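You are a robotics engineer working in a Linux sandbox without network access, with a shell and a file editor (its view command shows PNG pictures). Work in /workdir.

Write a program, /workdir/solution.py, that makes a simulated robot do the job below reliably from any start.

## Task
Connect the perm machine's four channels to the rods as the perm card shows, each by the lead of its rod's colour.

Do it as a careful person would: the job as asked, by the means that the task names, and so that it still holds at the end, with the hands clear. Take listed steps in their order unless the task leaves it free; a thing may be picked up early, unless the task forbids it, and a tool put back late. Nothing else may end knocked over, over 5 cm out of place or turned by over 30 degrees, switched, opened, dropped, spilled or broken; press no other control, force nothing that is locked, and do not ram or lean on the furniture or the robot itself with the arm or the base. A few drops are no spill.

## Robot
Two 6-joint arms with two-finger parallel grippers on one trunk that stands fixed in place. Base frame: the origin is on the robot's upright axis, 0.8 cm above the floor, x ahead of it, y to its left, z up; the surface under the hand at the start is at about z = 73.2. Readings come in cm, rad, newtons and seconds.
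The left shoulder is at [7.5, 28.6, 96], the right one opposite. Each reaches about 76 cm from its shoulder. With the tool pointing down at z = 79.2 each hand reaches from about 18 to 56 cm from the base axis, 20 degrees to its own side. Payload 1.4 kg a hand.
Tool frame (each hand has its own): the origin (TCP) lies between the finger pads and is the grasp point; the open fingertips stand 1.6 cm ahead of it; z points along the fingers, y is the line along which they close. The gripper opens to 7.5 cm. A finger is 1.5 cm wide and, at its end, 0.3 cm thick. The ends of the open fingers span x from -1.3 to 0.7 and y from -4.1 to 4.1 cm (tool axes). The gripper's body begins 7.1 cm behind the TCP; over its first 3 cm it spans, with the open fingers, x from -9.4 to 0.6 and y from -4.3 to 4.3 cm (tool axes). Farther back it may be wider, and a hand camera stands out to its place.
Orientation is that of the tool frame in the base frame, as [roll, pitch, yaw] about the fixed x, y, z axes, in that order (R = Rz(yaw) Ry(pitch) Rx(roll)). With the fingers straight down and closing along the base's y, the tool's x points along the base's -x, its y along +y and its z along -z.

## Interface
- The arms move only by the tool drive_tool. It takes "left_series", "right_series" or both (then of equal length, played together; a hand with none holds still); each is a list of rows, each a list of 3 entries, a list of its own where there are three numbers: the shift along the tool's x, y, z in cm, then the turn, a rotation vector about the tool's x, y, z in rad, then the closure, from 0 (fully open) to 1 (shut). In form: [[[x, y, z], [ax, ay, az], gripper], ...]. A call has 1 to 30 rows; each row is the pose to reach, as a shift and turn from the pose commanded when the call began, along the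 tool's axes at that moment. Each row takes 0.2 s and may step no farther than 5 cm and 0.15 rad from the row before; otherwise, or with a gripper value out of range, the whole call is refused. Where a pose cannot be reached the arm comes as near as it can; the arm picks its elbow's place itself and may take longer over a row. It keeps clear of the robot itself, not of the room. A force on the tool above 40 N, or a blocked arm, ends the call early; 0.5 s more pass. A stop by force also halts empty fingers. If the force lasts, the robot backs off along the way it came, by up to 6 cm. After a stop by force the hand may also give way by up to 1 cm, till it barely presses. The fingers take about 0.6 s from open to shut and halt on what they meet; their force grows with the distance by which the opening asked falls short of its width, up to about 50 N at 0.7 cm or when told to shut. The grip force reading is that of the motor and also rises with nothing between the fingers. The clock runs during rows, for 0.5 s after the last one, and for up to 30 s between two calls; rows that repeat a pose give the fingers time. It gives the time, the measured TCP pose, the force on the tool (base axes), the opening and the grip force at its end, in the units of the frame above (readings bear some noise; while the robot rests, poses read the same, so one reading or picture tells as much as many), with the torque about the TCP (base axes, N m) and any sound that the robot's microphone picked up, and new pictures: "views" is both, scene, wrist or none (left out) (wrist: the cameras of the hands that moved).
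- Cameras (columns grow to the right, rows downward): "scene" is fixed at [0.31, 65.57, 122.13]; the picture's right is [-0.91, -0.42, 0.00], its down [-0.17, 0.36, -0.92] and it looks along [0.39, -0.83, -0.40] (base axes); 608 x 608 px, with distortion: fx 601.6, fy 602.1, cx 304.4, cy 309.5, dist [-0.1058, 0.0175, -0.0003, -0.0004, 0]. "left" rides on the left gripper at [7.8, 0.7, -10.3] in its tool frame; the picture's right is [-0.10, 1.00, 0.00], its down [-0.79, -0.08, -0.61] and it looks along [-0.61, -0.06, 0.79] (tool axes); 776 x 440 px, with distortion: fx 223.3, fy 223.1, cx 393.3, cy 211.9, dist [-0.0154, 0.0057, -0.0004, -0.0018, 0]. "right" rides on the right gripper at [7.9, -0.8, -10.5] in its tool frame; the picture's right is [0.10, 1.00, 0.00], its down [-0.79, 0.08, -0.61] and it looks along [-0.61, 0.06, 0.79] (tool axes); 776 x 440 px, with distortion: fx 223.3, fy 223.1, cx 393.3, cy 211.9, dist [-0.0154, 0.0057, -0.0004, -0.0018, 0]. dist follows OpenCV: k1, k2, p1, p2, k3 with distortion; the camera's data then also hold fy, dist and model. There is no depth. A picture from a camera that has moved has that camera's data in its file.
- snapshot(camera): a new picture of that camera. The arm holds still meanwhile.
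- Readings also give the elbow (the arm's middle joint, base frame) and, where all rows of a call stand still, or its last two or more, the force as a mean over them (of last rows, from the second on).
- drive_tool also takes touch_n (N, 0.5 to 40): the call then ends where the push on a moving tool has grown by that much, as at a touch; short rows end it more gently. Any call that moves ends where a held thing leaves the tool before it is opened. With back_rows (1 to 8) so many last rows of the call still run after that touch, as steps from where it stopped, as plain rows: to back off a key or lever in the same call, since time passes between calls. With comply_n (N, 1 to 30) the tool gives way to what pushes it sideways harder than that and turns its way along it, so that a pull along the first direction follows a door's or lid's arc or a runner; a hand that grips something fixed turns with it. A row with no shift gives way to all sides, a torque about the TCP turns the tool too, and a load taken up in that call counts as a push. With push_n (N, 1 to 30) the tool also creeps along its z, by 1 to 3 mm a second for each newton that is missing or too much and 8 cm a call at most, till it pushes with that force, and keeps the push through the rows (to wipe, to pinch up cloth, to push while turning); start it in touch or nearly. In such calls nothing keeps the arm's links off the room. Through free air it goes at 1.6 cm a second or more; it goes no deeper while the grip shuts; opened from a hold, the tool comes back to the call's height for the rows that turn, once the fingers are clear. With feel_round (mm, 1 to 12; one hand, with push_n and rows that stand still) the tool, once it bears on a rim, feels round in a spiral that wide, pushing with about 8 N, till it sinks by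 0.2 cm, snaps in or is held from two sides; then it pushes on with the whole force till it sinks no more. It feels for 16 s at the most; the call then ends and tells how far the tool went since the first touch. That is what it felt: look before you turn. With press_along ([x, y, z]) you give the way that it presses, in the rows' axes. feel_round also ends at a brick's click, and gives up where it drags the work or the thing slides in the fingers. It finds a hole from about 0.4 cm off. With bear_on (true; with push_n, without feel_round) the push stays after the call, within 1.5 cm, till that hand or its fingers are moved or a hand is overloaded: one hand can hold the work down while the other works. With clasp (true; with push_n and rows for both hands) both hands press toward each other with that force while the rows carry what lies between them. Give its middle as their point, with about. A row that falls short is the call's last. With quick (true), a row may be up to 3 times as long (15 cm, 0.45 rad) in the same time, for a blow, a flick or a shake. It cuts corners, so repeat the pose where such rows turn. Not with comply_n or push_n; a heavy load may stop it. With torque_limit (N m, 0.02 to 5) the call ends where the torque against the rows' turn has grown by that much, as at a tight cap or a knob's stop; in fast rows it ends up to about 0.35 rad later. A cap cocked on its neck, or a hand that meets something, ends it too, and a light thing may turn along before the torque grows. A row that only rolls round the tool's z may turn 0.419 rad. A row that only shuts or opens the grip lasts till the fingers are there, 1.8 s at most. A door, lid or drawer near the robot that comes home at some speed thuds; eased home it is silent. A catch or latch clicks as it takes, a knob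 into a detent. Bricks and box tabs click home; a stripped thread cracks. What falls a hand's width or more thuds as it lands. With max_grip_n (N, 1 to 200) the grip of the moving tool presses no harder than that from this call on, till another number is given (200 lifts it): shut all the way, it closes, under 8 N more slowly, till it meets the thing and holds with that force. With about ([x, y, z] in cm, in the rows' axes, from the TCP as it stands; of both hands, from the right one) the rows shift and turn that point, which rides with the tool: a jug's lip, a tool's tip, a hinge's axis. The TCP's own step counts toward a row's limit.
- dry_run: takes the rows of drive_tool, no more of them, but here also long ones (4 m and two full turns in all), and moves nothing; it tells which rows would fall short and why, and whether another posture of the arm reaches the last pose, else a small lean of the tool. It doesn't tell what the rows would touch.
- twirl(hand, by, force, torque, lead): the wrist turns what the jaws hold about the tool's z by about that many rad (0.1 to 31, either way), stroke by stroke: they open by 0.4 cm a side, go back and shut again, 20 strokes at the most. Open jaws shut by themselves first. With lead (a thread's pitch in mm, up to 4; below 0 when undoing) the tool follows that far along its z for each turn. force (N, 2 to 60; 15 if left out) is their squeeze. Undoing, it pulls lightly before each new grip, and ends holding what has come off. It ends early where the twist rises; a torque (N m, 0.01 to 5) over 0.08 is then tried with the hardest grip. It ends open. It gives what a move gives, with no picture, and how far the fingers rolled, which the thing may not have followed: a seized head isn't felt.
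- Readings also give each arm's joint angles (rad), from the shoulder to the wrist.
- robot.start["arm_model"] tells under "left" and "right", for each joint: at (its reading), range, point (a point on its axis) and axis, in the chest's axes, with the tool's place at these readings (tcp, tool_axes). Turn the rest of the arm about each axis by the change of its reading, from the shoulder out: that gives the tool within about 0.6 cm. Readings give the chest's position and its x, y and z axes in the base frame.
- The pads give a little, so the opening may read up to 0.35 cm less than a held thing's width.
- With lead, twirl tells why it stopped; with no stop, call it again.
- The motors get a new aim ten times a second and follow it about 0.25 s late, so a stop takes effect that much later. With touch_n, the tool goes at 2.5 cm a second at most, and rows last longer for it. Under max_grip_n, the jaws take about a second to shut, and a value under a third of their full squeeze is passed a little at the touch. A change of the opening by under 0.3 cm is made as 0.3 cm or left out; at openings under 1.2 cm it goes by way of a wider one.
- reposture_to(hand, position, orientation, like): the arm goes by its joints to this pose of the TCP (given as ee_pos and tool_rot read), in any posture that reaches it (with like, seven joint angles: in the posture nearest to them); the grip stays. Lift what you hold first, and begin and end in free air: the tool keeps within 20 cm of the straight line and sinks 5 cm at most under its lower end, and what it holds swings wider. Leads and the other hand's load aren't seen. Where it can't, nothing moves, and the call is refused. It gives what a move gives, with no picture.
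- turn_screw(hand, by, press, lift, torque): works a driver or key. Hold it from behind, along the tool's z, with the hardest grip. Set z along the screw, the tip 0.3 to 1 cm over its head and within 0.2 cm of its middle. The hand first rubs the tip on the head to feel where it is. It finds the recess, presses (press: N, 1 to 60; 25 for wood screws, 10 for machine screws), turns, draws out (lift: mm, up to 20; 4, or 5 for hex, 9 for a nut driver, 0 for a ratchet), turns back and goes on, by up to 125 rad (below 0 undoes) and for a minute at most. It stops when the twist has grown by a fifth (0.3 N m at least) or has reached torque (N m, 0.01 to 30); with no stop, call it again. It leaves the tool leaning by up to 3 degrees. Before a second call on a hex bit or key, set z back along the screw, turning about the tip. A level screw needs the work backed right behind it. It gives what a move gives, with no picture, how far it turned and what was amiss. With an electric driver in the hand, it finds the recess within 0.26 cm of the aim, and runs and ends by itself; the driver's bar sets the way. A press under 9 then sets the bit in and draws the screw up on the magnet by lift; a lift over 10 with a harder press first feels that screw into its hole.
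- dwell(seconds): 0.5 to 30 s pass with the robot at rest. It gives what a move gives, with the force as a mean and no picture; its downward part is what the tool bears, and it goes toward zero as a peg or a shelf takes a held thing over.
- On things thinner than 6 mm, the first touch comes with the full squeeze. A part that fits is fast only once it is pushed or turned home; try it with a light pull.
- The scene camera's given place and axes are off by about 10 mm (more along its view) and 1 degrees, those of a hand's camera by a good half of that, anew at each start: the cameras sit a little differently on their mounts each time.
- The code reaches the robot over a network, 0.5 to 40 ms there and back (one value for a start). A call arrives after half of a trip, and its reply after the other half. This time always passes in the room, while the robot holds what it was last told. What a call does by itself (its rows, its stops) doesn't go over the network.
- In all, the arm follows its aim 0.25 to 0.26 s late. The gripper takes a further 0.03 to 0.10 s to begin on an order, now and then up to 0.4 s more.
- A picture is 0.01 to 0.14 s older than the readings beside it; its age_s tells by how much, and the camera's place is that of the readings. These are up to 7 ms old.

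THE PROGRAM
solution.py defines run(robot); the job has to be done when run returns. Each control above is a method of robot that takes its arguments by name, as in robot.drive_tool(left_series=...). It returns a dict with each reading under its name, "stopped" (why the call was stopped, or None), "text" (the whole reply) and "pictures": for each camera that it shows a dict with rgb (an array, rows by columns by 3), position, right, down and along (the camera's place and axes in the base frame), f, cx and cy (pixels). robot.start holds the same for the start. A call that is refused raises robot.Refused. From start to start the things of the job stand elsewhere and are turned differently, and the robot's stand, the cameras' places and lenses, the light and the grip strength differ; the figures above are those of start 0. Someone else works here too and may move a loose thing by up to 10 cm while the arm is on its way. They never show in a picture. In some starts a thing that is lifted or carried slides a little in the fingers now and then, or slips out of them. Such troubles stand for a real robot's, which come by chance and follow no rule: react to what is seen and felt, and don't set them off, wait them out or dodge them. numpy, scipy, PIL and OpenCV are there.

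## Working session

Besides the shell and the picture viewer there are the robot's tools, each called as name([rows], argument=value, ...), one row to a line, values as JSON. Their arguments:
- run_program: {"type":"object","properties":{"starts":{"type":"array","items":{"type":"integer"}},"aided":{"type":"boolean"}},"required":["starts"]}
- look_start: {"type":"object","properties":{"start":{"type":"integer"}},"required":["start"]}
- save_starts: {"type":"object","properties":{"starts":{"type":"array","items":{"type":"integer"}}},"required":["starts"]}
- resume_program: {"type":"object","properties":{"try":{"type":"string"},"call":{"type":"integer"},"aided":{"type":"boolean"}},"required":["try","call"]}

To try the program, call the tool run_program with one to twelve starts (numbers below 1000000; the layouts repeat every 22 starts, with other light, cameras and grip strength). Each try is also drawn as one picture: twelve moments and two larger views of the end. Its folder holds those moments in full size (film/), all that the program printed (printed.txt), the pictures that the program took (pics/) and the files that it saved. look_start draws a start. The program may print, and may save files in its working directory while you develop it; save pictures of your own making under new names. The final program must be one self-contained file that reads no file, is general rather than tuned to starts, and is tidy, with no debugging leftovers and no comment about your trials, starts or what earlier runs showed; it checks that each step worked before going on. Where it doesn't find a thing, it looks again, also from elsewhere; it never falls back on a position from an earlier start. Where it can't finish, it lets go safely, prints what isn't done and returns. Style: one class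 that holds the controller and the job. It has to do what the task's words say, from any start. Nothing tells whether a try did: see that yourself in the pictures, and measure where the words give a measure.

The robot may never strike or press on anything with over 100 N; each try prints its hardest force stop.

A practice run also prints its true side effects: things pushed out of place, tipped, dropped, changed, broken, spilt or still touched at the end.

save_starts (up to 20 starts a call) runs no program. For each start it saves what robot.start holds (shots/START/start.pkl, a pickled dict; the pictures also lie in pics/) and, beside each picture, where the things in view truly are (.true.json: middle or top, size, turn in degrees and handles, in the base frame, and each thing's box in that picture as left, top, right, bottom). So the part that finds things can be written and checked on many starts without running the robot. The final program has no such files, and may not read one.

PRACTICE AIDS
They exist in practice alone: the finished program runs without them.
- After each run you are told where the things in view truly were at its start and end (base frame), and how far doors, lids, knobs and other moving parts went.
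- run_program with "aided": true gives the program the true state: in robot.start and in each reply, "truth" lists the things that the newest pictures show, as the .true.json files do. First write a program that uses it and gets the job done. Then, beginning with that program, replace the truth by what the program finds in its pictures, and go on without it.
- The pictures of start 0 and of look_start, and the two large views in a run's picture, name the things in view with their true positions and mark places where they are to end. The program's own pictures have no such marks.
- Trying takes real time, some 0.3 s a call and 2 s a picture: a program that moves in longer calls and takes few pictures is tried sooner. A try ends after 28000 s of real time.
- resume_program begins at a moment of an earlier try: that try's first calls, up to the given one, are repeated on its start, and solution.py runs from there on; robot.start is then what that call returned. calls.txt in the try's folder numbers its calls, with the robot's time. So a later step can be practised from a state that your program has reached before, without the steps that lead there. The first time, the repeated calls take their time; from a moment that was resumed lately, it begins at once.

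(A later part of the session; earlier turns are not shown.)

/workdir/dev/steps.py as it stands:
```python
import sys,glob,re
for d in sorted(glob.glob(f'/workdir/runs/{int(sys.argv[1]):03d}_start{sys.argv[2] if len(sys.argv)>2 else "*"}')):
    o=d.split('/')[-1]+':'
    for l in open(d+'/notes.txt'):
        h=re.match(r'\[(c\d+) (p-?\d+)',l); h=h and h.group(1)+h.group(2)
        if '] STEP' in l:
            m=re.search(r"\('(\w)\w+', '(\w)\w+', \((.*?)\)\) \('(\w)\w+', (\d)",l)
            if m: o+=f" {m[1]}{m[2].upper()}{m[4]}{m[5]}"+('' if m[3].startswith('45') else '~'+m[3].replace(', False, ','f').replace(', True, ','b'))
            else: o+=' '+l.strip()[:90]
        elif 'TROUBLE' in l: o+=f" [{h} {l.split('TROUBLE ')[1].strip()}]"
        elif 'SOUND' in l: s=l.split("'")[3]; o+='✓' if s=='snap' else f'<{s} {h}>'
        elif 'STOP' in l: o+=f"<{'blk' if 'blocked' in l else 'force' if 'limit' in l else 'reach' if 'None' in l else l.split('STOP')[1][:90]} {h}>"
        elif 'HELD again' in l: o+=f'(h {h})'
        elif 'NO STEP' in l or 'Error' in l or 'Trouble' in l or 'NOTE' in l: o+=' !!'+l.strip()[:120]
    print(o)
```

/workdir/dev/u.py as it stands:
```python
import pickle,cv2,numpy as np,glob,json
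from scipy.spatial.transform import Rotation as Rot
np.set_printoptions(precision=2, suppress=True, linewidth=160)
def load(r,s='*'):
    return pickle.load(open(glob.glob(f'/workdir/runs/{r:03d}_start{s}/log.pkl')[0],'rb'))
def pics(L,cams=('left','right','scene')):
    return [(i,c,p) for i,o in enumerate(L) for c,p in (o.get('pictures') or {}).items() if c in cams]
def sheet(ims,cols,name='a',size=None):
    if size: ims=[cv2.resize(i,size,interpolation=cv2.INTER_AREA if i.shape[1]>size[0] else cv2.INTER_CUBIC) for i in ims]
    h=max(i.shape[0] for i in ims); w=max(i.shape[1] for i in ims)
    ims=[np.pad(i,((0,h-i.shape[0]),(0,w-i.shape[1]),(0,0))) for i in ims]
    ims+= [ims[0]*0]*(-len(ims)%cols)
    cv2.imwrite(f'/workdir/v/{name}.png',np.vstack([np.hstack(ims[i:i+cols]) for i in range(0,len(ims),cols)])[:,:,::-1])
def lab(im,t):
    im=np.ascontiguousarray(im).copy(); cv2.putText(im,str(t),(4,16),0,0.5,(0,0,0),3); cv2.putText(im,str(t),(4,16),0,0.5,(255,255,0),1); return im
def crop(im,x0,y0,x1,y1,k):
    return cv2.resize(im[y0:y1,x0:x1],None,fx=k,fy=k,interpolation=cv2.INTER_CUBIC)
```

```bash
cd /workdir/dev; python steps.py 13
```

```text
013_start1: yRh3~0f0, 0 yRm2✓ gRm1✓ bRm0✓ bRh2(h c173p66)✓ rRm3✓ rRh1✓ gRh0~0f0, 0 gLh0✓ yRh3✓
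013_start13: yRh3~0f20, 0 !![c42 p17 94s] NOTE haul [-2.49 -3.07  0.02] [6.3, 6.6, 0.4] !![c44 p17 98s] NOTE haul [-0.86 -1.28  0.14] [5.1, -1.4, -1.5] yRm2 [c61p20 the fingers didn't shut on the plug alone] yRm2~0f0, 0 !![c90 p31 197s] NOTE haul [0.   2.74 0.14] [0.5, -4.2, 2.3] !![c91 p31 199s] NOTE haul [0.   2.65 0.27] [-4.2, -8.2, 0.4] !![c92 p31 202s] NOTE haul [-0.14  2.57  0.  ] [-6.7, -9.6, -1.4] yRm2 !![c109 p36 242s] NOTE haul [0.   3.78 1.71] [6.2, -1.3, -4.4] [c135p48 the plug doesn't line up with its socket] !![c136 p48 274s] NOTE haul [0.   2.42 0.91] [1.3, -2.4, 3.1] !![c161 p58 329s] NOTE raised green [52.05  7.08 75.17] [88.61  0.    0.  ] 0.82 2 !![c161 p58 329s] NOTE raised blue [ 47.36 -21.59  79.04] [-158.39  -23.83    0.  ] 0.68 3 !![c161 p58 329s] NOTE raised yellow [ 41.6  -23.84  78.8 ] [ 19.83 -26.14   0.  ] 0.00 4 !![c161 p58 329s] NOTE raised green [ 57.25 -17.48  77.54] [-160.35  -23.28    0.  ] 0.00 2 !![c161 p58 329s] NOTE raised yellow [ 42.48 -23.28  78.73] [ 27.48 -30.19   0.  ] 0.00 2 !![c161 p58 329s] NOTE raised red [ 52.32 -19.46  77.44] [ 22.84 -28.38  -0.  ] 0.00 2 !![c161 p58 329s] NOTE raised green [ 56.69 -18.1   77.15] [-18.34 -17.73  -0.  ] 0.00 2 !![c161 p58 329s] NOTE raised yellow [ 42.48 -23.48  79.42] [ 21.47 -41.38   0.  ] 0.00 3 !![c161 p58 329s] NOTE raised yellow [ 42.45 -23.45  78.82] [ 22.91 -28.27   0.  ] 0.00 3 bRm0(h c170p61)✓ rRm3✓ gLm1~0f0, 0 [c232p84 the plug can't be taken as it lies] !![c254 p93 528s] NOTE raised blue [ 47.45 -21.46  79.02] [-157.85  -23.84    0.  ] 0.64 3 !![c254 p93 528s] NOTE raised red [ 51.76 -19.76  78.39] [ 21.6  -12.87   0.  ] 0.00 2 !![c254 p93 528s] NOTE raised yellow [ 42.63 -23.4   79.43] [ 22.07 -39.64   0.  ] 0.00 3 !![c254 p93 528s] NOTE raised red [ 52.15 -19.41  77.34] [ 22.98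 -20.56   0.  ] 0.00 2 !![c254 p93 528s] NOTE raised green [ 56.86 -17.55  76.44] [22.71 14.12  0.  ] 0.00 2 !![c254 p93 528s] NOTE raised yellow [ 42.58 -23.42  79.62] [ 21.68 -37.72   0.  ] 0.00 3 !![c254 p93 528s] NOTE raised yellow [ 42.35 -23.49  78.93] [ 23.05 -26.05   0.  ] 0.62 3 yRm2~0f0, 0 [c264p95 the fingers didn't shut on the plug alone] !![c286 p105 600s] NOTE raised blue [ 47.44 -21.45  79.  ] [-156.78  -17.33    0.  ] 0.63 3 !![c286 p105 600s] NOTE raised red [ 51.82 -19.64  78.27] [-157.56   18.26    0.  ] 0.00 2 !![c286 p105 600s] NOTE raised yellow [ 42.72 -23.16  78.74] [ 21.76 -32.78   0.  ] 0.00 3 !![c286 p105 600s] NOTE raised red [ 52.29 -19.41  77.37] [ 21.84 -23.25   0.  ] 0.00 2 !![c286 p105 600s] NOTE raised green [ 57.01 -17.45  76.44] [22.04 14.62  0.  ] 0.00 2 !![c286 p105 600s] NOTE raised yellow [ 42.67 -23.36  79.64] [ 21.6  -35.17   0.  ] 0.00 3 !![c286 p105 600s] NOTE raised yellow [ 42.59 -23.39  78.86] [ 22.48 -25.29   0.  ] 0.00 3 !![c288 p106 608s] NOTE raised blue [ 47.2  -21.43  79.18] [-157.36  -17.52   -0.  ] 0.00 4 !![c288 p106 608s] NOTE raised red [ 51.64 -19.79  78.57] [-158.88   15.82    0.  ] 0.00 2 !![c288 p106 608s] NOTE raised blue [ 47.02 -21.54  78.79] [-154.85    0.      0.  ] 0.62 3 !![c288 p106 608s] NOTE raised yellow [ 42.69 -23.39  79.49] [ 22.48 -37.13  -0.  ] 0.00 3 !![c288 p106 608s] NOTE raised red [ 52.35 -19.4   77.38] [ 21.89 -25.18   0.  ] 0.00 2 !![c288 p106 608s] NOTE raised green [ 56.96 -17.47  76.42] [22.16 14.71 -0.  ] 0.00 2 !![c288 p106 608s] NOTE raised yellow [ 45.74 -33.12  78.08] [-22.5   45.84  -0.  ] 0.00 2 !![c288 p106 608s] NOTE raised yellow [ 42.65 -23.41  79.65] [ 21.9  -34.52   0.  ] 0.00 3 !![c288 p106 608s] NOTE raised yellow [ 42.38 -23.43  78.89] [ 23.75 -28.08  -0.  ] 0.00 4 !![c288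 p106 608s] NOTE raised red [ 51.32 -19.89  78.68] [-157.76   50.02   -0.  ] 0.00 3 !![c288 p106 608s] NOTE raised yellow [ 42.34 -23.48  78.91] [ 22.26 -25.16   0.  ] 0.00 4 yRm2 !![c298 p109 638s] NOTE haul [ 0.   -2.93  1.13] [-10.6, 1.4, 1.7] !![c300 p109 643s] NOTE haul [ 0.   -2.96  1.27] [-8.5, 5.2, 2.0] !![c302 p109 649s] NOTE haul [ 0.   -2.22  1.39] [-9.7, -2.8, 2.7] [c305p110 the machine doesn't show] !![c306 p110 659s] NOTE haul [0.   2.14 0.  ] [-17.4, -3.9, 24.2] !![c308 p110 664s] NOTE haul [0.   2.04 0.  ] [-14.2, -0.2, 21.1] !![c310 p110 670s] NOTE haul [0.   2.22 0.  ] [-10.0, -0.3, 13.1]<force c313p110> !![c339 p121 749s] NOTE raised blue [ 48.05 -22.31  78.71] [-166.23    0.      0.  ] 0.00 2 !![c339 p121 749s] NOTE raised yellow [ 42.79 -23.39  78.93] [ 10.39 -28.28   0.  ] 0.00 4 !![c339 p121 749s] NOTE raised red [ 52.57 -21.54  78.54] [ 12.77 -11.65   0.  ] 0.69 2 !![c339 p121 749s] NOTE raised green [ 56.91 -20.76  78.86] [-172.71   -7.36    0.  ] 0.86 2 !![c339 p121 749s] NOTE raised blue [ 47.88 -22.13  78.81] [-178.53    0.      0.  ] 0.00 3 !![c339 p121 749s] NOTE raised yellow [ 42.99 -23.3   78.76] [ 11.92 -20.78   0.  ] 0.82 4 !![c339 p121 749s] NOTE raised blue [ 47.92 -22.12  78.69] [-178.49    9.93    0.  ] 0.61 3 !![c339 p121 749s] NOTE raised yellow [ 44.34 -33.62  77.78] [-22.5   22.92   0.  ] 0.00 2 gLm1~20b0, 0 !![c362 p127 811s] NOTE raised yellow [36.09 -3.28 75.34] [ 26.96 -21.43   0.  ] 0.99 3 !![c362 p127 811s] NOTE raised yellow [ 43.42 -22.54  78.14] [-155.05   24.81    0.  ] 0.00 3 !![c362 p127 811s] NOTE raised yellow [ 43.53 -22.36  77.91] [ 26.24 -24.33   0.  ] 0.00 3 !![c362 p127 811s] NOTE raised yellow [ 44.27 -22.33  78.53] [-137.46  -30.37    0.  ] 0.00 3 !![c364 p128 820s] NOTE raised yellow [36.05 -3.26 75.37] [ 26.69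 -20.91  -0.  ] 1.00 4 !![c364 p128 820s] NOTE raised yellow [ 43.41 -22.53  78.16] [-155.09   24.89    0.  ] 0.00 3 !![c364 p128 820s] NOTE raised blue [ 47.22 -22.6   78.97] [157.5   45.84   0.  ] 0.00 2 !![c364 p128 820s] NOTE raised yellow [ 45.22 -33.09  77.13] [22.16  0.    0.  ] 0.00 2 !![c364 p128 820s] NOTE raised yellow [ 43.25 -22.43  77.65] [-136.7   -17.82    0.  ] 0.00 3 !![c364 p128 820s] NOTE raised yellow [ 46.53 -28.72  74.47] [  0.   -22.92   0.  ] 0.00 2 !![c364 p128 820s] NOTE raised yellow [ 42.63 -21.76  78.22] [-90.   -22.92   0.  ] 0.00 3 !![c366 p129 831s] NOTE raised yellow [36.05 -3.23 75.3 ] [ 27.07 -21.25   0.  ] 1.00 5 !![c366 p129 831s] NOTE raised yellow [ 43.21 -23.01  78.45] [ 20.87 -28.81  -0.  ] 0.00 4 !![c366 p129 831s] NOTE raised blue [ 47.38 -22.59  78.92] [-164.59    7.99    0.  ] 0.00 3 !![c366 p129 831s] NOTE raised yellow [ 44.44 -33.52  77.62] [-22.5   22.92   0.  ] 0.00 3 !![c366 p129 831s] NOTE raised yellow [ 43.07 -23.12  78.57] [ 21.63 -25.41   0.  ] 0.00 4 !![c366 p129 831s] NOTE raised yellow [ 42.98 -23.21  78.73] [ 19.12 -21.91   0.  ] 0.00 4 !![c366 p129 831s] NOTE raised blue [ 47.05 -22.6   78.7 ] [-162.01    0.      0.  ] 0.00 3 !![c366 p129 831s] NOTE raised yellow [ 45.22 -33.8   77.57] [-4.86  0.    0.  ] 0.00 2 !![c366 p129 831s] NOTE raised yellow [ 43.11 -23.2   78.82] [ 19.74 -14.31   0.  ] 0.00 3 gRh0~0b0, 0 [c376p131 the fingers didn't shut on the plug alone] !![c398 p141 908s] NOTE raised yellow [ 42.71 -23.72  78.48] [ 15.74 -27.4   -0.  ] 0.00 4 !![c398 p141 908s] NOTE raised blue [ 48.78 -22.22  78.41] [-162.32  -19.84    0.  ] 0.00 2 !![c398 p141 908s] NOTE raised yellow [ 43.42 -23.51  78.83] [ 16.23 -14.66  -0.  ] 0.82 4 !![c398 p141 908s] NOTE raised red [ 52.7  -21.58  78.66] [ 12.99 -13.21  -0.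  ] 0.71 2 !![c398 p141 908s] NOTE raised green [ 57.16 -20.71  78.91] [-166.74   -7.48    0.  ] 0.77 2 !![c398 p141 908s] NOTE raised blue [ 48.6  -22.4   78.78] [-162.67  -21.25    0.  ] 0.00 2 !![c398 p141 908s] NOTE raised blue [ 48.34 -22.26  78.46] [-174.67   25.65    0.  ] 0.00 3 gRh0~0f0, 0 gRh0 !![c431 p149 984s] NOTE haul [0.   4.04 1.26] [-1.0, -5.6, 1.1] !![c433 p149 990s] NOTE haul [0.   2.01 1.11] [-15.2, 5.3, 17.1]<force c435p149> [c435p149 the plug didn't get to its place]<force c436p149><force c437p149> !![c459 p159 1049s] NOTE raised yellow [ 44.38 -28.25  78.4 ] [-10.23 -34.31   0.  ] 0.76 3 !![c459 p159 1049s] NOTE raised yellow [ 45.92 -18.08  78.82] [166.75  68.47   0.  ] 0.73 4 !![c459 p159 1049s] NOTE raised green [ 41.79 -26.47  80.6 ] [-25.09  13.62   0.  ] 0.75 3 !![c459 p159 1049s] NOTE raised green [ 59.58 -20.83  78.98] [2.38 0.   0.  ] 0.71 3 !![c459 p159 1049s] NOTE raised red [ 29.89 -27.15  76.45] [67.5  45.84  0.  ] 0.00 2 gRh0 [c463p161 the plug doesn't show between the fingers] !![c485 p171 1113s] NOTE raised yellow [ 45.33 -18.18  78.27] [40.89 18.6  -0.  ] 0.00 4 !![c485 p171 1113s] NOTE raised green [ 59.58 -21.    79.08] [2.79 0.   0.  ] 0.71 3 !![c485 p171 1113s] NOTE raised green [ 42.02 -26.37  80.46] [-23.96  13.79   0.  ] 0.79 3 !![c485 p171 1113s] NOTE raised yellow [ 44.43 -28.26  78.5 ] [ -9.27 -10.77  -0.  ] 0.79 3 !![c485 p171 1113s] NOTE raised yellow [ 46.   -17.97  78.81] [  2.9  -27.49   0.  ] 0.67 4 gRm1~35f20, 0 [c495p173 the fingers didn't shut on the plug alone] !![c517 p183 1191s] NOTE raised yellow [ 44.95 -18.21  78.31] [ 21.82 -20.98   0.  ] 0.00 4 !![c517 p183 1191s] NOTE raised green [ 41.21 -27.19  77.74] [15.13 11.26  0.  ] 0.94 4 !![c517 p183 1191s] NOTE raised yellow [ 45.05 -28.15  77.77] [-10.74 -25.64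   0.  ] 0.77 4 !![c517 p183 1191s] NOTE raised green [ 59.72 -20.8   78.91] [-1.11  0.    0.  ] 0.00 3 !![c517 p183 1191s] NOTE raised yellow [ 45.92 -18.01  78.87] [108.82  76.04   0.  ] 0.69 4 !![c517 p183 1191s] NOTE raised green [ 59.64 -20.8   78.94] [0.74 0.   0.  ] 0.00 3 !![c517 p183 1191s] NOTE raised green [ 59.83 -20.77  78.84] [-0.17  0.    0.  ] 0.00 3 !![c519 p184 1203s] NOTE raised yellow [ 45.62 -18.15  78.17] [39.76 17.13  0.  ] 0.00 4 !![c519 p184 1203s] NOTE raised green [ 41.23 -27.25  77.71] [15.08 11.22  0.  ] 0.94 5 !![c519 p184 1203s] NOTE raised yellow [ 44.85 -28.21  77.99] [-10.73 -28.12  -0.  ] 0.77 5 !![c519 p184 1203s] NOTE raised yellow [ 33.58 -18.12  74.92] [63.48 14.14  0.  ] 0.00 3 !![c519 p184 1203s] NOTE raised green [ 59.73 -20.85  78.97] [0.76 0.   0.  ] 0.00 3 !![c519 p184 1203s] NOTE raised yellow [ 46.24 -17.93  78.8 ] [  0.6  -26.68  -0.  ] 0.80 4 !![c519 p184 1203s] NOTE raised green [ 60.16 -20.83  78.4 ] [15.97 -9.53  0.  ] 0.00 3 !![c519 p184 1203s] NOTE raised green [ 59.69 -20.85  79.03] [-0.4  0.   0. ] 0.00 3 !![c522 p185 1222s] NOTE raised red [ 32.87 -41.99  74.87] [-65.78   0.     0.  ] 0.89 2 !![c522 p185 1222s] NOTE raised yellow [ 45.2  -18.16  78.35] [21.08  9.65  0.  ] 0.00 5 !![c522 p185 1222s] NOTE raised green [ 41.09 -27.21  77.71] [15.35 11.42  0.  ] 0.94 6 !![c522 p185 1222s] NOTE raised yellow [ 45.1  -28.24  77.63] [-8.48 -8.34  0.  ] 0.00 5 !![c522 p185 1222s] NOTE raised yellow [ 33.54 -18.14  74.93] [63.57 14.48  0.  ] 0.00 3 !![c522 p185 1222s] NOTE raised red [ 55.87 -19.88  78.47] [-37.67   0.     0.  ] 0.00 2 !![c522 p185 1222s] NOTE raised green [ 59.52 -20.86  79.03] [-0.56  0.    0.  ] 0.00 3 !![c522 p185 1222s] NOTE raised yellow [ 44.7  -28.15  77.21] [-11.1   21.23  -0.  ] 0.66 5 !![c522 p185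 1222s] NOTE raised yellow [ 45.79 -18.11  78.86] [ -4.23 -33.6    0.  ] 0.64 5 !![c522 p185 1222s] NOTE raised green [ 60.1  -20.82  78.38] [15.64 -9.22 -0.  ] 0.00 3 !![c522 p185 1222s] NOTE raised blue [ 51.39 -18.6   78.36] [-177.17    0.      0.  ] 0.00 2 !![c522 p185 1222s] NOTE raised green [ 59.54 -20.86  79.01] [-0.46  0.    0.  ] 0.00 3 !![c522 p185 1222s] NOTE raised yellow [ 33.1  -17.91  74.77] [-117.41    0.      0.  ] 0.86 2 !![c522 p185 1222s] NOTE raised red [ 55.78 -19.96  78.38] [176.98   0.     0.  ] 0.67 2 !![c522 p185 1222s] NOTE raised blue [ 50.92 -18.59  78.3 ] [-169.68    0.      0.  ] 0.00 2 !![c524 p186 1239s] NOTE raised red [ 32.87 -41.99  74.87] [-65.78   0.     0.  ] 0.89 2 !![c524 p186 1239s] NOTE raised yellow [ 45.2  -18.16  78.35] [21.09  9.63  0.  ] 0.00 6 !![c524 p186 1239s] NOTE raised green [ 41.09 -27.21  77.71] [15.35 11.42 -0.  ] 0.94 7 !![c524 p186 1239s] NOTE raised yellow [ 45.09 -28.24  77.64] [-8.52 -8.87 -0.  ] 0.00 5 !![c524 p186 1239s] NOTE raised yellow [ 33.54 -18.14  74.93] [63.6  14.36  0.  ] 0.00 3 !![c524 p186 1239s] NOTE raised red [ 55.87 -19.88  78.47] [-37.95   0.     0.  ] 0.00 2 !![c524 p186 1239s] NOTE raised green [ 59.53 -20.86  79.02] [-0.49  0.    0.  ] 0.00 3 !![c524 p186 1239s] NOTE raised yellow [ 44.69 -28.14  77.2 ] [-11.28  21.48   0.  ] 0.67 5 !![c524 p186 1239s] NOTE raised yellow [ 45.79 -18.11  78.86] [ -4.29 -33.69   0.  ] 0.64 6 !![c524 p186 1239s] NOTE raised green [ 60.1  -20.82  78.38] [15.6  -9.21  0.  ] 0.00 3 !![c524 p186 1239s] NOTE raised blue [ 51.39 -18.6   78.36] [-177.17    0.      0.  ] 0.00 2 !![c524 p186 1239s] NOTE raised green [ 59.54 -20.86  79.01] [-0.45  0.    0.  ] 0.00 3 !![c524 p186 1239s] NOTE raised red [ 55.77 -19.96  78.38] [176.96   0.     0.  ] 0.67 2 !![c524 p186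 1239s] NOTE raised blue [ 50.92 -18.59  78.3 ] [-169.77    0.      0.  ] 0.00 2 !![c524 p186 1239s] NOTE raised red [ 32.87 -41.99  74.87] [-65.78   0.     0.  ] 0.89 2 !![c524 p186 1239s] NOTE raised yellow [ 45.2  -18.16  78.35] [21.09  9.63  0.  ] 0.00 6 !![c524 p186 1239s] NOTE raised green [ 41.09 -27.21  77.71] [15.35 11.42 -0.  ] 0.94 7 !![c524 p186 1239s] NOTE raised yellow [ 45.09 -28.24  77.64] [-8.52 -8.87 -0.  ] 0.00 5 !![c524 p186 1239s] NOTE raised yellow [ 33.54 -18.14  74.93] [63.6  14.36  0.  ] 0.00 3 !![c524 p186 1239s] NOTE raised red [ 55.87 -19.88  78.47] [-37.95   0.     0.  ] 0.00 2 !![c524 p186 1239s] NOTE raised green [ 59.53 -20.86  79.02] [-0.49  0.    0.  ] 0.00 3 !![c524 p186 1239s] NOTE raised yellow [ 44.69 -28.14  77.2 ] [-11.28  21.48   0.  ] 0.67 5 !![c524 p186 1239s] NOTE raised yellow [ 45.79 -18.11  78.86] [ -4.29 -33.69   0.  ] 0.64 6 !![c524 p186 1239s] NOTE raised green [ 60.1  -20.82  78.38] [15.6  -9.21  0.  ] 0.00 3 !![c524 p186 1239s] NOTE raised blue [ 51.39 -18.6   78.36] [-177.17    0.      0.  ] 0.00 2 !![c524 p186 1239s] NOTE raised green [ 59.54 -20.86  79.01] [-0.45  0.    0.  ] 0.00 3 !![c524 p186 1239s] NOTE raised red [ 55.77 -19.96  78.38] [176.96   0.     0.  ] 0.67 2 !![c524 p186 1239s] NOTE raised blue [ 50.92 -18.59  78.3 ] [-169.77    0.      0.  ] 0.00 2 yRm2 [c527p187 the plug isn't where it was] !![c549 p197 1325s] NOTE raised yellow [ 45.89 -18.03  78.86] [  0.7  -28.87   0.  ] 0.64 4 !![c549 p197 1325s] NOTE raised green [ 60.17 -20.94  78.7 ] [ 4.83 10.46  0.  ] 0.00 3 !![c549 p197 1325s] NOTE raised green [ 59.29 -20.94  79.07] [-0.47  0.    0.  ] 0.00 3 !![c549 p197 1325s] NOTE raised green [ 41.33 -27.03  77.95] [18.38 36.34  0.  ] 0.00 4 !![c549 p197 1325s] NOTE raised yellow [ 44.72 -28.18  78.17] [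 -9.57 -25.26   0.  ] 0.74 4 !![c549 p197 1325s] NOTE raised green [ 41.21 -27.23  77.78] [15.37 11.4   0.  ] 0.94 4 !![c549 p197 1325s] NOTE raised green [ 60.48 -20.82  78.51] [7.34 0.   0.  ] 0.74 3 gRm1~35f0, 0 [c559p199 the fingers didn't shut on the plug alone] !![c581 p209 1408s] NOTE raised green [ 60.56 -20.8   78.47] [ 6.73  8.26 -0.  ] 0.67 3 !![c581 p209 1408s] NOTE raised green [ 41.2  -27.22  77.75] [15.17 11.65 -0.  ] 0.93 4 !![c581 p209 1408s] NOTE raised yellow [ < truncated 23693 characters >sed yellow [ 44.91 -32.73  77.42] [177.19  16.66   0.  ] 0.00 3 !![c1002 p372 2559s] NOTE raised yellow [ 44.2  -32.51  78.13] [-12.75  21.2    0.  ] 0.00 3 !![c1002 p372 2559s] NOTE raised yellow [ 44.55 -32.47  78.65] [-5.59  0.    0.  ] 0.00 2 !![c1005 p373 2575s] NOTE raised yellow [36.42 -6.27 75.23] [ 22.24 -22.68   0.  ] 1.00 3 !![c1005 p373 2575s] NOTE raised yellow [ 39.34 -42.35  75.21] [-33.72  27.19   0.  ] 0.98 4 !![c1005 p373 2575s] NOTE raised blue [ 49.11 -22.11  78.85] [-178.41    0.      0.  ] 0.79 2 !![c1005 p373 2575s] NOTE raised yellow [ 43.34 -22.08  78.08] [ 15.96 -21.35   0.  ] 0.00 5 !![c1005 p373 2575s] NOTE raised green [ 58.53 -22.02  78.68] [-174.57  -11.01    0.  ] 0.90 2 !![c1005 p373 2575s] NOTE raised yellow [ 43.39 -22.1   78.18] [  5.36 -49.72  -0.  ] 0.00 5 !![c1005 p373 2575s] NOTE raised yellow [ 44.91 -32.72  77.45] [176.97  15.96   0.  ] 0.00 3 !![c1005 p373 2575s] NOTE raised yellow [ 43.91 -22.06  78.91] [  3.16 -30.54   0.  ] 0.95 6 !![c1005 p373 2575s] NOTE raised yellow [ 44.28 -32.54  78.06] [-12.3   20.37   0.  ] 0.00 3 !![c1005 p373 2575s] NOTE raised yellow [ 44.55 -32.47  78.65] [-5.59  0.    0.  ] 0.00 2 !![c1007 p374 2587s] NOTE raised yellow [ 39.34 -42.35  75.2 ] [-33.91  26.9    0.  ] 0.98 5 !![c1007 p374 2587s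] NOTE raised blue [ 49.11 -22.11  78.85] [-178.47    0.      0.  ] 0.82 2 !![c1007 p374 2587s] NOTE raised yellow [ 43.94 -22.05  78.86] [  2.38 -33.94   0.  ] 0.86 5 !![c1007 p374 2587s] NOTE raised green [ 58.54 -22.02  78.68] [-174.64  -11.08    0.  ] 0.90 2 !![c1007 p374 2587s] NOTE raised yellow [ 44.86 -32.71  77.83] [176.73  11.47   0.  ] 0.00 3 !![c1007 p374 2587s] NOTE raised yellow [ 44.33 -32.57  77.94] [-12.83  21.82   0.  ] 0.00 3 !![c1007 p374 2587s] NOTE raised yellow [ 44.55 -32.47  78.65] [-5.57  0.    0.  ] 0.00 2 !![c1007 p374 2587s] NOTE raised yellow [ 39.34 -42.35  75.2 ] [-33.91  26.9    0.  ] 0.98 5 !![c1007 p374 2587s] NOTE raised blue [ 49.11 -22.11  78.85] [-178.47    0.      0.  ] 0.82 2 !![c1007 p374 2587s] NOTE raised yellow [ 43.94 -22.05  78.86] [  2.38 -33.94   0.  ] 0.86 5 !![c1007 p374 2587s] NOTE raised green [ 58.54 -22.02  78.68] [-174.64  -11.08    0.  ] 0.90 2 !![c1007 p374 2587s] NOTE raised yellow [ 44.86 -32.71  77.83] [176.73  11.47   0.  ] 0.00 3 !![c1007 p374 2587s] NOTE raised yellow [ 44.33 -32.57  77.94] [-12.83  21.82   0.  ] 0.00 3 !![c1007 p374 2587s] NOTE raised yellow [ 44.55 -32.47  78.65] [-5.57  0.    0.  ] 0.00 2 gRm1✓ !![c1050 p391 2676s] NOTE raised blue [ 49.04 -22.14  78.92] [-178.8    0.     0. ] 0.70 2 !![c1050 p391 2676s] NOTE raised green [ 58.51 -22.08  78.87] [-176.73  -20.6     0.  ] 0.74 2 !![c1050 p391 2676s] NOTE raised yellow [ 45.13 -32.8   76.87] [-6.2  9.4 -0. ] 0.00 2 !![c1050 p391 2676s] NOTE raised yellow [ 43.34 -22.17  78.09] [ 17.58 -19.27   0.  ] 0.00 3 !![c1050 p391 2676s] NOTE raised yellow [ 43.39 -22.15  78.08] [ 16.95 -17.41   0.  ] 0.00 3 !![c1050 p391 2676s] NOTE raised yellow [ 45.57 -33.04  75.72] [-4.49  0.    0.  ] 0.00 2 !![c1050 p391 2676s] NOTE raised yellow [ 43.87 -22.17  78.98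] [  4.31 -33.26   0.  ] 0.93 3 !![c1050 p391 2676s] NOTE raised yellow [ 47.52 -20.57  74.76] [155.05  48.33   0.  ] 0.00 2 !![c1052 p392 2684s] NOTE raised blue [ 49.04 -22.12  78.92] [-178.48    0.      0.  ] 0.73 2 !![c1052 p392 2684s] NOTE raised green [ 58.65 -21.94  78.75] [-170.71  -24.06    0.  ] 0.00 2 !![c1052 p392 2684s] NOTE raised yellow [ 39.28 -42.37  75.22] [-37.41  25.77   0.  ] 0.98 2 !![c1052 p392 2684s] NOTE raised yellow [ 44.57 -32.63  77.37] [-11.69  17.95   0.  ] 0.00 3 !![c1052 p392 2684s] NOTE raised yellow [ 43.35 -22.12  78.08] [ 17.05 -19.07   0.  ] 0.00 4 !![c1052 p392 2684s] NOTE raised yellow [ 43.72 -22.15  79.01] [  6.28 -38.53   0.  ] 0.82 4 !![c1052 p392 2684s] NOTE raised yellow [ 44.92 -32.64  77.41] [  1.69 -27.82   0.  ] 0.00 2 !![c1052 p392 2684s] NOTE raised yellow [ 44.43 -32.5   78.04] [ -2.66 -21.97   0.  ] 0.00 2 !![c1054 p393 2694s] NOTE raised yellow [ 39.37 -42.42  75.24] [-37.1   25.42   0.  ] 0.95 3 !![c1054 p393 2694s] NOTE raised blue [ 49.07 -22.14  78.93] [-178.8    0.     0. ] 0.76 2 !![c1054 p393 2694s] NOTE raised green [ 58.54 -22.08  78.9 ] [-176.78  -20.36    0.  ] 0.74 2 !![c1054 p393 2694s] NOTE raised yellow [ 44.92 -32.73  77.34] [-8.12 14.72  0.  ] 0.00 4 !![c1054 p393 2694s] NOTE raised yellow [ 43.32 -22.18  78.21] [  5.39 -49.6   -0.  ] 0.00 4 !![c1054 p393 2694s] NOTE raised yellow [ 43.38 -22.17  78.1 ] [ 17.53 -18.94   0.  ] 0.00 4 !![c1054 p393 2694s] NOTE raised yellow [ 44.96 -32.69  77.66] [177.63   0.     0.  ] 0.00 3 !![c1054 p393 2694s] NOTE raised yellow [ 43.9  -22.17  78.99] [  4.5  -33.54   0.  ] 0.93 4 !![c1054 p393 2694s] NOTE raised yellow [ 44.65 -32.55  78.09] [-8.61 17.46 -0.  ] 0.00 3 !![c1054 p393 2694s] NOTE raised yellow [ 44.55 -32.42  78.77] [-2.34  0.    0.  ] 0.00 2 !![c1057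 p394 2711s] NOTE raised yellow [36.39 -6.33 75.34] [ 19.82 -24.05   0.  ] 1.00 3 !![c1057 p394 2711s] NOTE raised yellow [ 39.28 -42.36  75.23] [-33.94  27.33   0.  ] 1.00 4 !![c1057 p394 2711s] NOTE raised blue [ 49.06 -22.13  78.93] [-178.73    0.      0.  ] 0.70 2 !![c1057 p394 2711s] NOTE raised green [ 58.51 -22.07  78.88] [-176.6   -20.75    0.  ] 0.74 2 !![c1057 p394 2711s] NOTE raised yellow [ 44.88 -32.7   77.32] [-7.97 14.32 -0.  ] 0.00 4 !![c1057 p394 2711s] NOTE raised yellow [ 43.39 -22.13  78.06] [ 16.37 -23.87   0.  ] 0.00 5 !![c1057 p394 2711s] NOTE raised yellow [ 43.42 -22.12  78.13] [ 15.65 -22.81  -0.  ] 0.00 5 !![c1057 p394 2711s] NOTE raised yellow [ 44.91 -32.66  77.65] [177.72   0.     0.  ] 0.00 3 !![c1057 p394 2711s] NOTE raised yellow [ 43.87 -22.1   78.91] [  3.84 -33.7   -0.  ] 0.93 5 !![c1057 p394 2711s] NOTE raised yellow [ 44.55 -32.47  78.19] [-8.44 13.02 -0.  ] 0.00 3 !![c1057 p394 2711s] NOTE raised yellow [ 44.5  -32.38  78.76] [-2.38  0.    0.  ] 0.00 2 !![c1059 p395 2723s] NOTE raised yellow [36.35 -6.29 75.28] [ 20.59 -23.51   0.  ] 1.00 4 !![c1059 p395 2723s] NOTE raised yellow [ 39.29 -42.36  75.22] [-33.87  27.42   0.  ] 1.00 5 !![c1059 p395 2723s] NOTE raised blue [ 49.06 -22.13  78.93] [-178.69    0.      0.  ] 0.70 2 !![c1059 p395 2723s] NOTE raised green [ 58.51 -22.07  78.88] [-176.66  -20.7     0.  ] 0.74 2 !![c1059 p395 2723s] NOTE raised yellow [ 44.88 -32.7   77.32] [-7.94 14.25 -0.  ] 0.00 4 !![c1059 p395 2723s] NOTE raised yellow [ 43.65 -22.03  77.79] [ 17.05 -16.93   0.  ] 0.00 6 !![c1059 p395 2723s] NOTE raised yellow [ 43.44 -22.11  78.16] [ 15.17 -23.77   0.  ] 0.00 5 !![c1059 p395 2723s] NOTE raised yellow [ 44.91 -32.66  77.66] [177.72   0.     0.  ] 0.00 3 !![c1059 p395 2723s] NOTE raised yellow [ 43.93 -22.1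   78.86] [  3.42 -32.76  -0.  ] 0.93 6 !![c1059 p395 2723s] NOTE raised yellow [ 44.55 -32.47  78.2 ] [-8.37 12.82  0.  ] 0.00 3 !![c1059 p395 2723s] NOTE raised yellow [ 44.49 -32.38  78.79] [-2.27  0.    0.  ] 0.00 2 !![c1059 p395 2723s] NOTE raised yellow [36.35 -6.29 75.28] [ 20.59 -23.51   0.  ] 1.00 4 !![c1059 p395 2723s] NOTE raised yellow [ 39.29 -42.36  75.22] [-33.87  27.42   0.  ] 1.00 5 !![c1059 p395 2723s] NOTE raised blue [ 49.06 -22.13  78.93] [-178.69    0.      0.  ] 0.70 2 !![c1059 p395 2723s] NOTE raised green [ 58.51 -22.07  78.88] [-176.66  -20.7     0.  ] 0.74 2 !![c1059 p395 2723s] NOTE raised yellow [ 44.88 -32.7   77.32] [-7.94 14.25 -0.  ] 0.00 4 !![c1059 p395 2723s] NOTE raised yellow [ 43.65 -22.03  77.79] [ 17.05 -16.93   0.  ] 0.00 6 !![c1059 p395 2723s] NOTE raised yellow [ 43.44 -22.11  78.16] [ 15.17 -23.77   0.  ] 0.00 5 !![c1059 p395 2723s] NOTE raised yellow [ 44.91 -32.66  77.66] [177.72   0.     0.  ] 0.00 3 !![c1059 p395 2723s] NOTE raised yellow [ 43.93 -22.1   78.86] [  3.42 -32.76  -0.  ] 0.93 6 !![c1059 p395 2723s] NOTE raised yellow [ 44.55 -32.47  78.2 ] [-8.37 12.82  0.  ] 0.00 3 !![c1059 p395 2723s] NOTE raised yellow [ 44.49 -32.38  78.79] [-2.27  0.    0.  ] 0.00 2 yRh3 [c1070p399 the holder doesn't show] !![c1094 p409 2818s] NOTE raised blue [ 49.   -22.17  79.05] [-177.21  -11.24    0.  ] 0.76 2 !![c1094 p409 2818s] NOTE raised green [ 58.45 -22.1   78.78] [-177.8  -17.     0. ] 0.75 2 !![c1094 p409 2818s] NOTE raised yellow [ 43.31 -22.19  78.16] [ 15.8  -19.32   0.  ] 0.00 4 !![c1094 p409 2818s] NOTE raised yellow [ 43.43 -22.14  78.01] [ 15.54 -21.3   -0.  ] 0.00 4 !![c1094 p409 2818s] NOTE raised yellow [ 44.86 -32.65  77.62] [175.46   0.     0.  ] 0.00 2 !![c1094 p409 2818s] NOTE raised yellow [ 43.83 -22.19  79.03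] [-177.66   39.69    0.  ] 0.80 4 !![c1094 p409 2818s] NOTE raised yellow [ 44.39 -32.51  78.15] [ -1.51 -29.44   0.  ] 0.00 2 !![c1096 p410 2827s] NOTE raised blue [ 49.36 -22.09  78.91] [-177.57  -11.57    0.  ] 0.69 3 !![c1096 p410 2827s] NOTE raised green [ 58.53 -21.9   78.72] [-173.09  -14.78    0.  ] 0.75 2 !![c1096 p410 2827s] NOTE raised yellow [ 43.38 -22.08  78.1 ] [ 16.1  -18.98   0.  ] 0.00 4 !![c1096 p410 2827s] NOTE raised yellow [ 43.33 -22.1   78.15] [ 15.73 -23.09   0.  ] 0.00 4 !![c1096 p410 2827s] NOTE raised yellow [ 44.89 -32.58  77.6 ] [175.94   0.     0.  ] 0.00 3 !![c1096 p410 2827s] NOTE raised yellow [ 43.9  -22.1   79.06] [  3.35 -31.48   0.  ] 0.93 4 !![c1096 p410 2827s] NOTE raised yellow [ 44.63 -32.49  78.  ] [ -2.13 -22.4    0.  ] 0.00 3 !![c1096 p410 2827s] NOTE raised yellow [ 44.52 -32.34  78.75] [-4.38  0.    0.  ] 0.00 2 !![c1099 p411 2843s] NOTE raised yellow [36.4  -6.25 75.21] [ 19.88 -24.09   0.  ] 1.00 3 !![c1099 p411 2843s] NOTE raised yellow [ 34.04 -34.    74.96] [-40.08   0.     0.  ] 0.98 4 !![c1099 p411 2843s] NOTE raised blue [ 49.36 -22.13  78.88] [-178.     -9.53    0.  ] 0.73 3 !![c1099 p411 2843s] NOTE raised green [ 58.47 -22.07  78.79] [-177.78  -15.79    0.  ] 0.75 2 !![c1099 p411 2843s] NOTE raised yellow [ 43.4  -22.12  78.1 ] [ 15.63 -21.24  -0.  ] 0.00 5 !![c1099 p411 2843s] NOTE raised yellow [ 43.46 -22.11  78.02] [ 15.84 -26.05   0.  ] 0.00 5 !![c1099 p411 2843s] NOTE raised yellow [ 44.86 -32.61  77.61] [175.7   0.    0. ] 0.00 3 !![c1099 p411 2843s] NOTE raised yellow [ 43.9  -22.19  79.03] [  3.22 -32.36  -0.  ] 0.88 6 !![c1099 p411 2843s] NOTE raised yellow [ 44.53 -32.45  78.16] [-8.03 12.04  0.  ] 0.00 3 !![c1099 p411 2843s] NOTE raised yellow [ 44.49 -32.38  78.73] [-4.5  0.   0. ] 0.00 2 !![c1101 p412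 2855s] NOTE raised yellow [36.4  -6.29 75.19] [ 20.87 -23.45   0.  ] 1.00 4 !![c1101 p412 2855s] NOTE raised yellow [ 34.04 -34.    74.97] [-40.11   0.     0.  ] 0.98 5 !![c1101 p412 2855s] NOTE raised blue [ 49.36 -22.13  78.88] [-177.94   -9.66    0.  ] 0.73 3 !![c1101 p412 2855s] NOTE raised green [ 58.47 -22.07  78.79] [-177.72  -15.67    0.  ] 0.75 2 !![c1101 p412 2855s] NOTE raised yellow [ 43.61 -22.04  77.85] [ 15.38 -22.91   0.  ] 0.00 5 !![c1101 p412 2855s] NOTE raised yellow [ 43.46 -22.11  78.02] [ 15.81 -26.03   0.  ] 0.00 5 !![c1101 p412 2855s] NOTE raised yellow [ 44.85 -32.63  77.69] [175.78   0.     0.  ] 0.00 3 !![c1101 p412 2855s] NOTE raised yellow [ 44.08 -22.02  78.72] [  8.92 -29.83   0.  ] 0.00 5 !![c1101 p412 2855s] NOTE raised yellow [ 44.53 -32.45  78.16] [-8.09 12.07 -0.  ] 0.00 3 !![c1101 p412 2855s] NOTE raised yellow [ 43.96 -22.07  78.89] [  2.69 -33.38  -0.  ] 0.84 5 !![c1101 p412 2855s] NOTE raised yellow [ 44.49 -32.38  78.73] [-4.38  0.    0.  ] 0.00 2 !![c1101 p412 2855s] NOTE raised yellow [36.4  -6.29 75.19] [ 20.87 -23.45   0.  ] 1.00 4 !![c1101 p412 2855s] NOTE raised yellow [ 34.04 -34.    74.97] [-40.11   0.     0.  ] 0.98 5 !![c1101 p412 2855s] NOTE raised blue [ 49.36 -22.13  78.88] [-177.94   -9.66    0.  ] 0.73 3 !![c1101 p412 2855s] NOTE raised green [ 58.47 -22.07  78.79] [-177.72  -15.67    0.  ] 0.75 2 !![c1101 p412 2855s] NOTE raised yellow [ 43.61 -22.04  77.85] [ 15.38 -22.91   0.  ] 0.00 5 !![c1101 p412 2855s] NOTE raised yellow [ 43.46 -22.11  78.02] [ 15.81 -26.03   0.  ] 0.00 5 !![c1101 p412 2855s] NOTE raised yellow [ 44.85 -32.63  77.69] [175.78   0.     0.  ] 0.00 3 !![c1101 p412 2855s] NOTE raised yellow [ 44.08 -22.02  78.72] [  8.92 -29.83   0.  ] 0.00 5 !![c1101 p412 2855s] NOTE raised yellow [ 44.53 -32.45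  78.16] [-8.09 12.07 -0.  ] 0.00 3 !![c1101 p412 2855s] NOTE raised yellow [ 43.96 -22.07  78.89] [  2.69 -33.38  -0.  ] 0.84 5 !![c1101 p412 2855s] NOTE raised yellow [ 44.49 -32.38  78.73] [-4.38  0.    0.  ] 0.00 2 yRh3 [c1108p414 the fingers didn't shut on the plug alone]
013_start21: gLm1~35f-20, -30(h c57p23)< stopped in row 9 (left hand): the held thing left the tool; the commanded pose is now the c58p23> [c58p23 the plug didn't get to its place] !![c78 p31 181s] NOTE raised green [65.76 30.71 75.04] [-145.77  -31.88    0.  ] 1.00 2 yLm2✓ bLm0~0f0, 0(h c123p47) rLh1✓ rLm3✓ bLm0✓ gRh0~20b0, 0 !![c247 p92 503s] NOTE haul [-2.88 -2.93  0.  ] [3.3, 5.0, 0.4] !![c249 p92 508s] NOTE haul [-3.37 -2.69  0.  ] [-5.0, 2.7, -1.0] !![c251 p92 514s] NOTE haul [-3.3  -2.66  0.  ] [-6.4, 2.1, -1.9]<reach c255p92> gLh0✓ bLh2~20f0, 0 bRh2 [c329p114 the fingers didn't shut on the plug alone] !![c354 p123 750s] NOTE raised green [65.91 29.67 75.1 ] [-148.67  -29.86   -0.  ] 0.77 2 bRh2 [c366p125 the fingers didn't shut on the plug alone] !![c391 p134 851s] NOTE raised green [65.95 29.6  75.01] [52.2  0.   0. ] 0.67 2 gLm1~20f-20, 0(h c400p137) !![c401 p137 875s] NOTE haul [-2.89  4.28  0.06] [5.0, -7.6, -1.1] !![c403 p137 880s] NOTE haul [-2.53  3.7   0.  ] [-1.9, -5.7, -3.3] !![c405 p137 886s] NOTE haul [-1.8   2.49  0.  ] [-3.4, -4.1, -2.1] bRh2<force c421p141> [c421p141 the hand was stopped on its way] !![c442 p149 983s] NOTE raised green [50.91 33.29 76.1 ] [75.27 18.04 -0.  ] 0.62 2 !![c442 p149 983s] NOTE raised green [52.02 34.78 75.17] [72.86 15.01 -0.  ] 0.00 2 gLm1~0f0, 0 [c445p150 the plug can't be taken as it lies] !![c458 p155 1029s] NOTE raised green [51.12 33.65 75.59] [70.61 26.89  0.  ] 0.69 2 gLm1~20f0, 0 [c469p157 the fingers didn't shut on the plug alone] gLm1~0f-20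, 0(h c494p165) !![c495 p165 1117s] NOTE haul [-4.11  1.15  0.13] [6.2, -4.2, 0.0] !![c497 p165 1123s] NOTE haul [-3.9   0.89  0.  ] [-0.1, -4.4, -2.9] !![c499 p165 1128s] NOTE haul [-2.28  0.62  0.  ] [-2.3, -1.8, -1.7] yRh3 [c519p169 the fingers didn't shut on the plug alone] !![c539 p177 1233s] NOTE raised green [42.56 33.3  76.18] [76.22 25.25  0.  ] 0.76 2 gLm1~0f0, 0 [c544p179 the plug can't be taken as it lies] !![c558 p184 1285s] NOTE raised green [42.35 32.53 76.54] [76.53 22.67  0.  ] 0.65 2 !![c558 p184 1285s] NOTE raised green [43.48 34.38 75.23] [70.17 26.31  0.  ] 0.00 2 gLm1~20f0, 0 !![c568 p187 1311s] NOTE haul [-3.1   0.37  0.  ] [4.0, -1.4, 0.7] !![c570 p187 1316s] NOTE haul [-3.25  0.49  0.  ] [-0.6, -0.4, -1.1] !![c572 p187 1321s] NOTE haul [-2.49  0.36  0.  ] [-1.0, -0.7, -0.4] yRh3✓ bRh2✓ !![c666 p221 1492s] NOTE raised green [35.76 24.16 74.97] [-107.4   -8.4    0. ] 0.00 2 !![c668 p222 1498s] NOTE raised green [35.79 24.14 74.98] [-108.1    -7.81    0.  ] 0.00 2
013_start8: gLm1✓ yLm2✓ bLm0✓ rLm3✓ rLh1✓ bLh2(h c252p93)✓ gRh0~0f0, 0 gLh0✓ yRh3~0f0, 0 yRh3✓
```

```bash
cd /workdir/dev; python - <<'E'
s=open('steps.py').read()
s=s.replace("""        elif 'NO STEP' in l""","""        elif 'NOTE raised' in l: o+='' if o.endswith('^') else '^'
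        elif 'NOTE haul' in l: o+='H'
        elif 'NO STEP' in l""").replace("    print(o)","    print(o[:1300])").replace("else l.split('STOP')[1][:90]","else 'LEFT TOOL' if 'left the tool' in l else l.split('STOP')[1][:90]")
open('steps.py','w').write(s)
from u import *
ims=[]
for st,ks in ((13,(0,1,2,3)),(21,(0,5,7,9))):
    fs=sorted(glob.glob(f'/workdir/runs/013_start{st}/film/*.png'))
    ims+=[lab(cv2.imread(fs[k])[:,:,::-1],fs[k].split('/')[-1]) for k in ks]
print(ims[0].shape); sheet(ims,4)
E
```

```text
(400, 640, 3)
```

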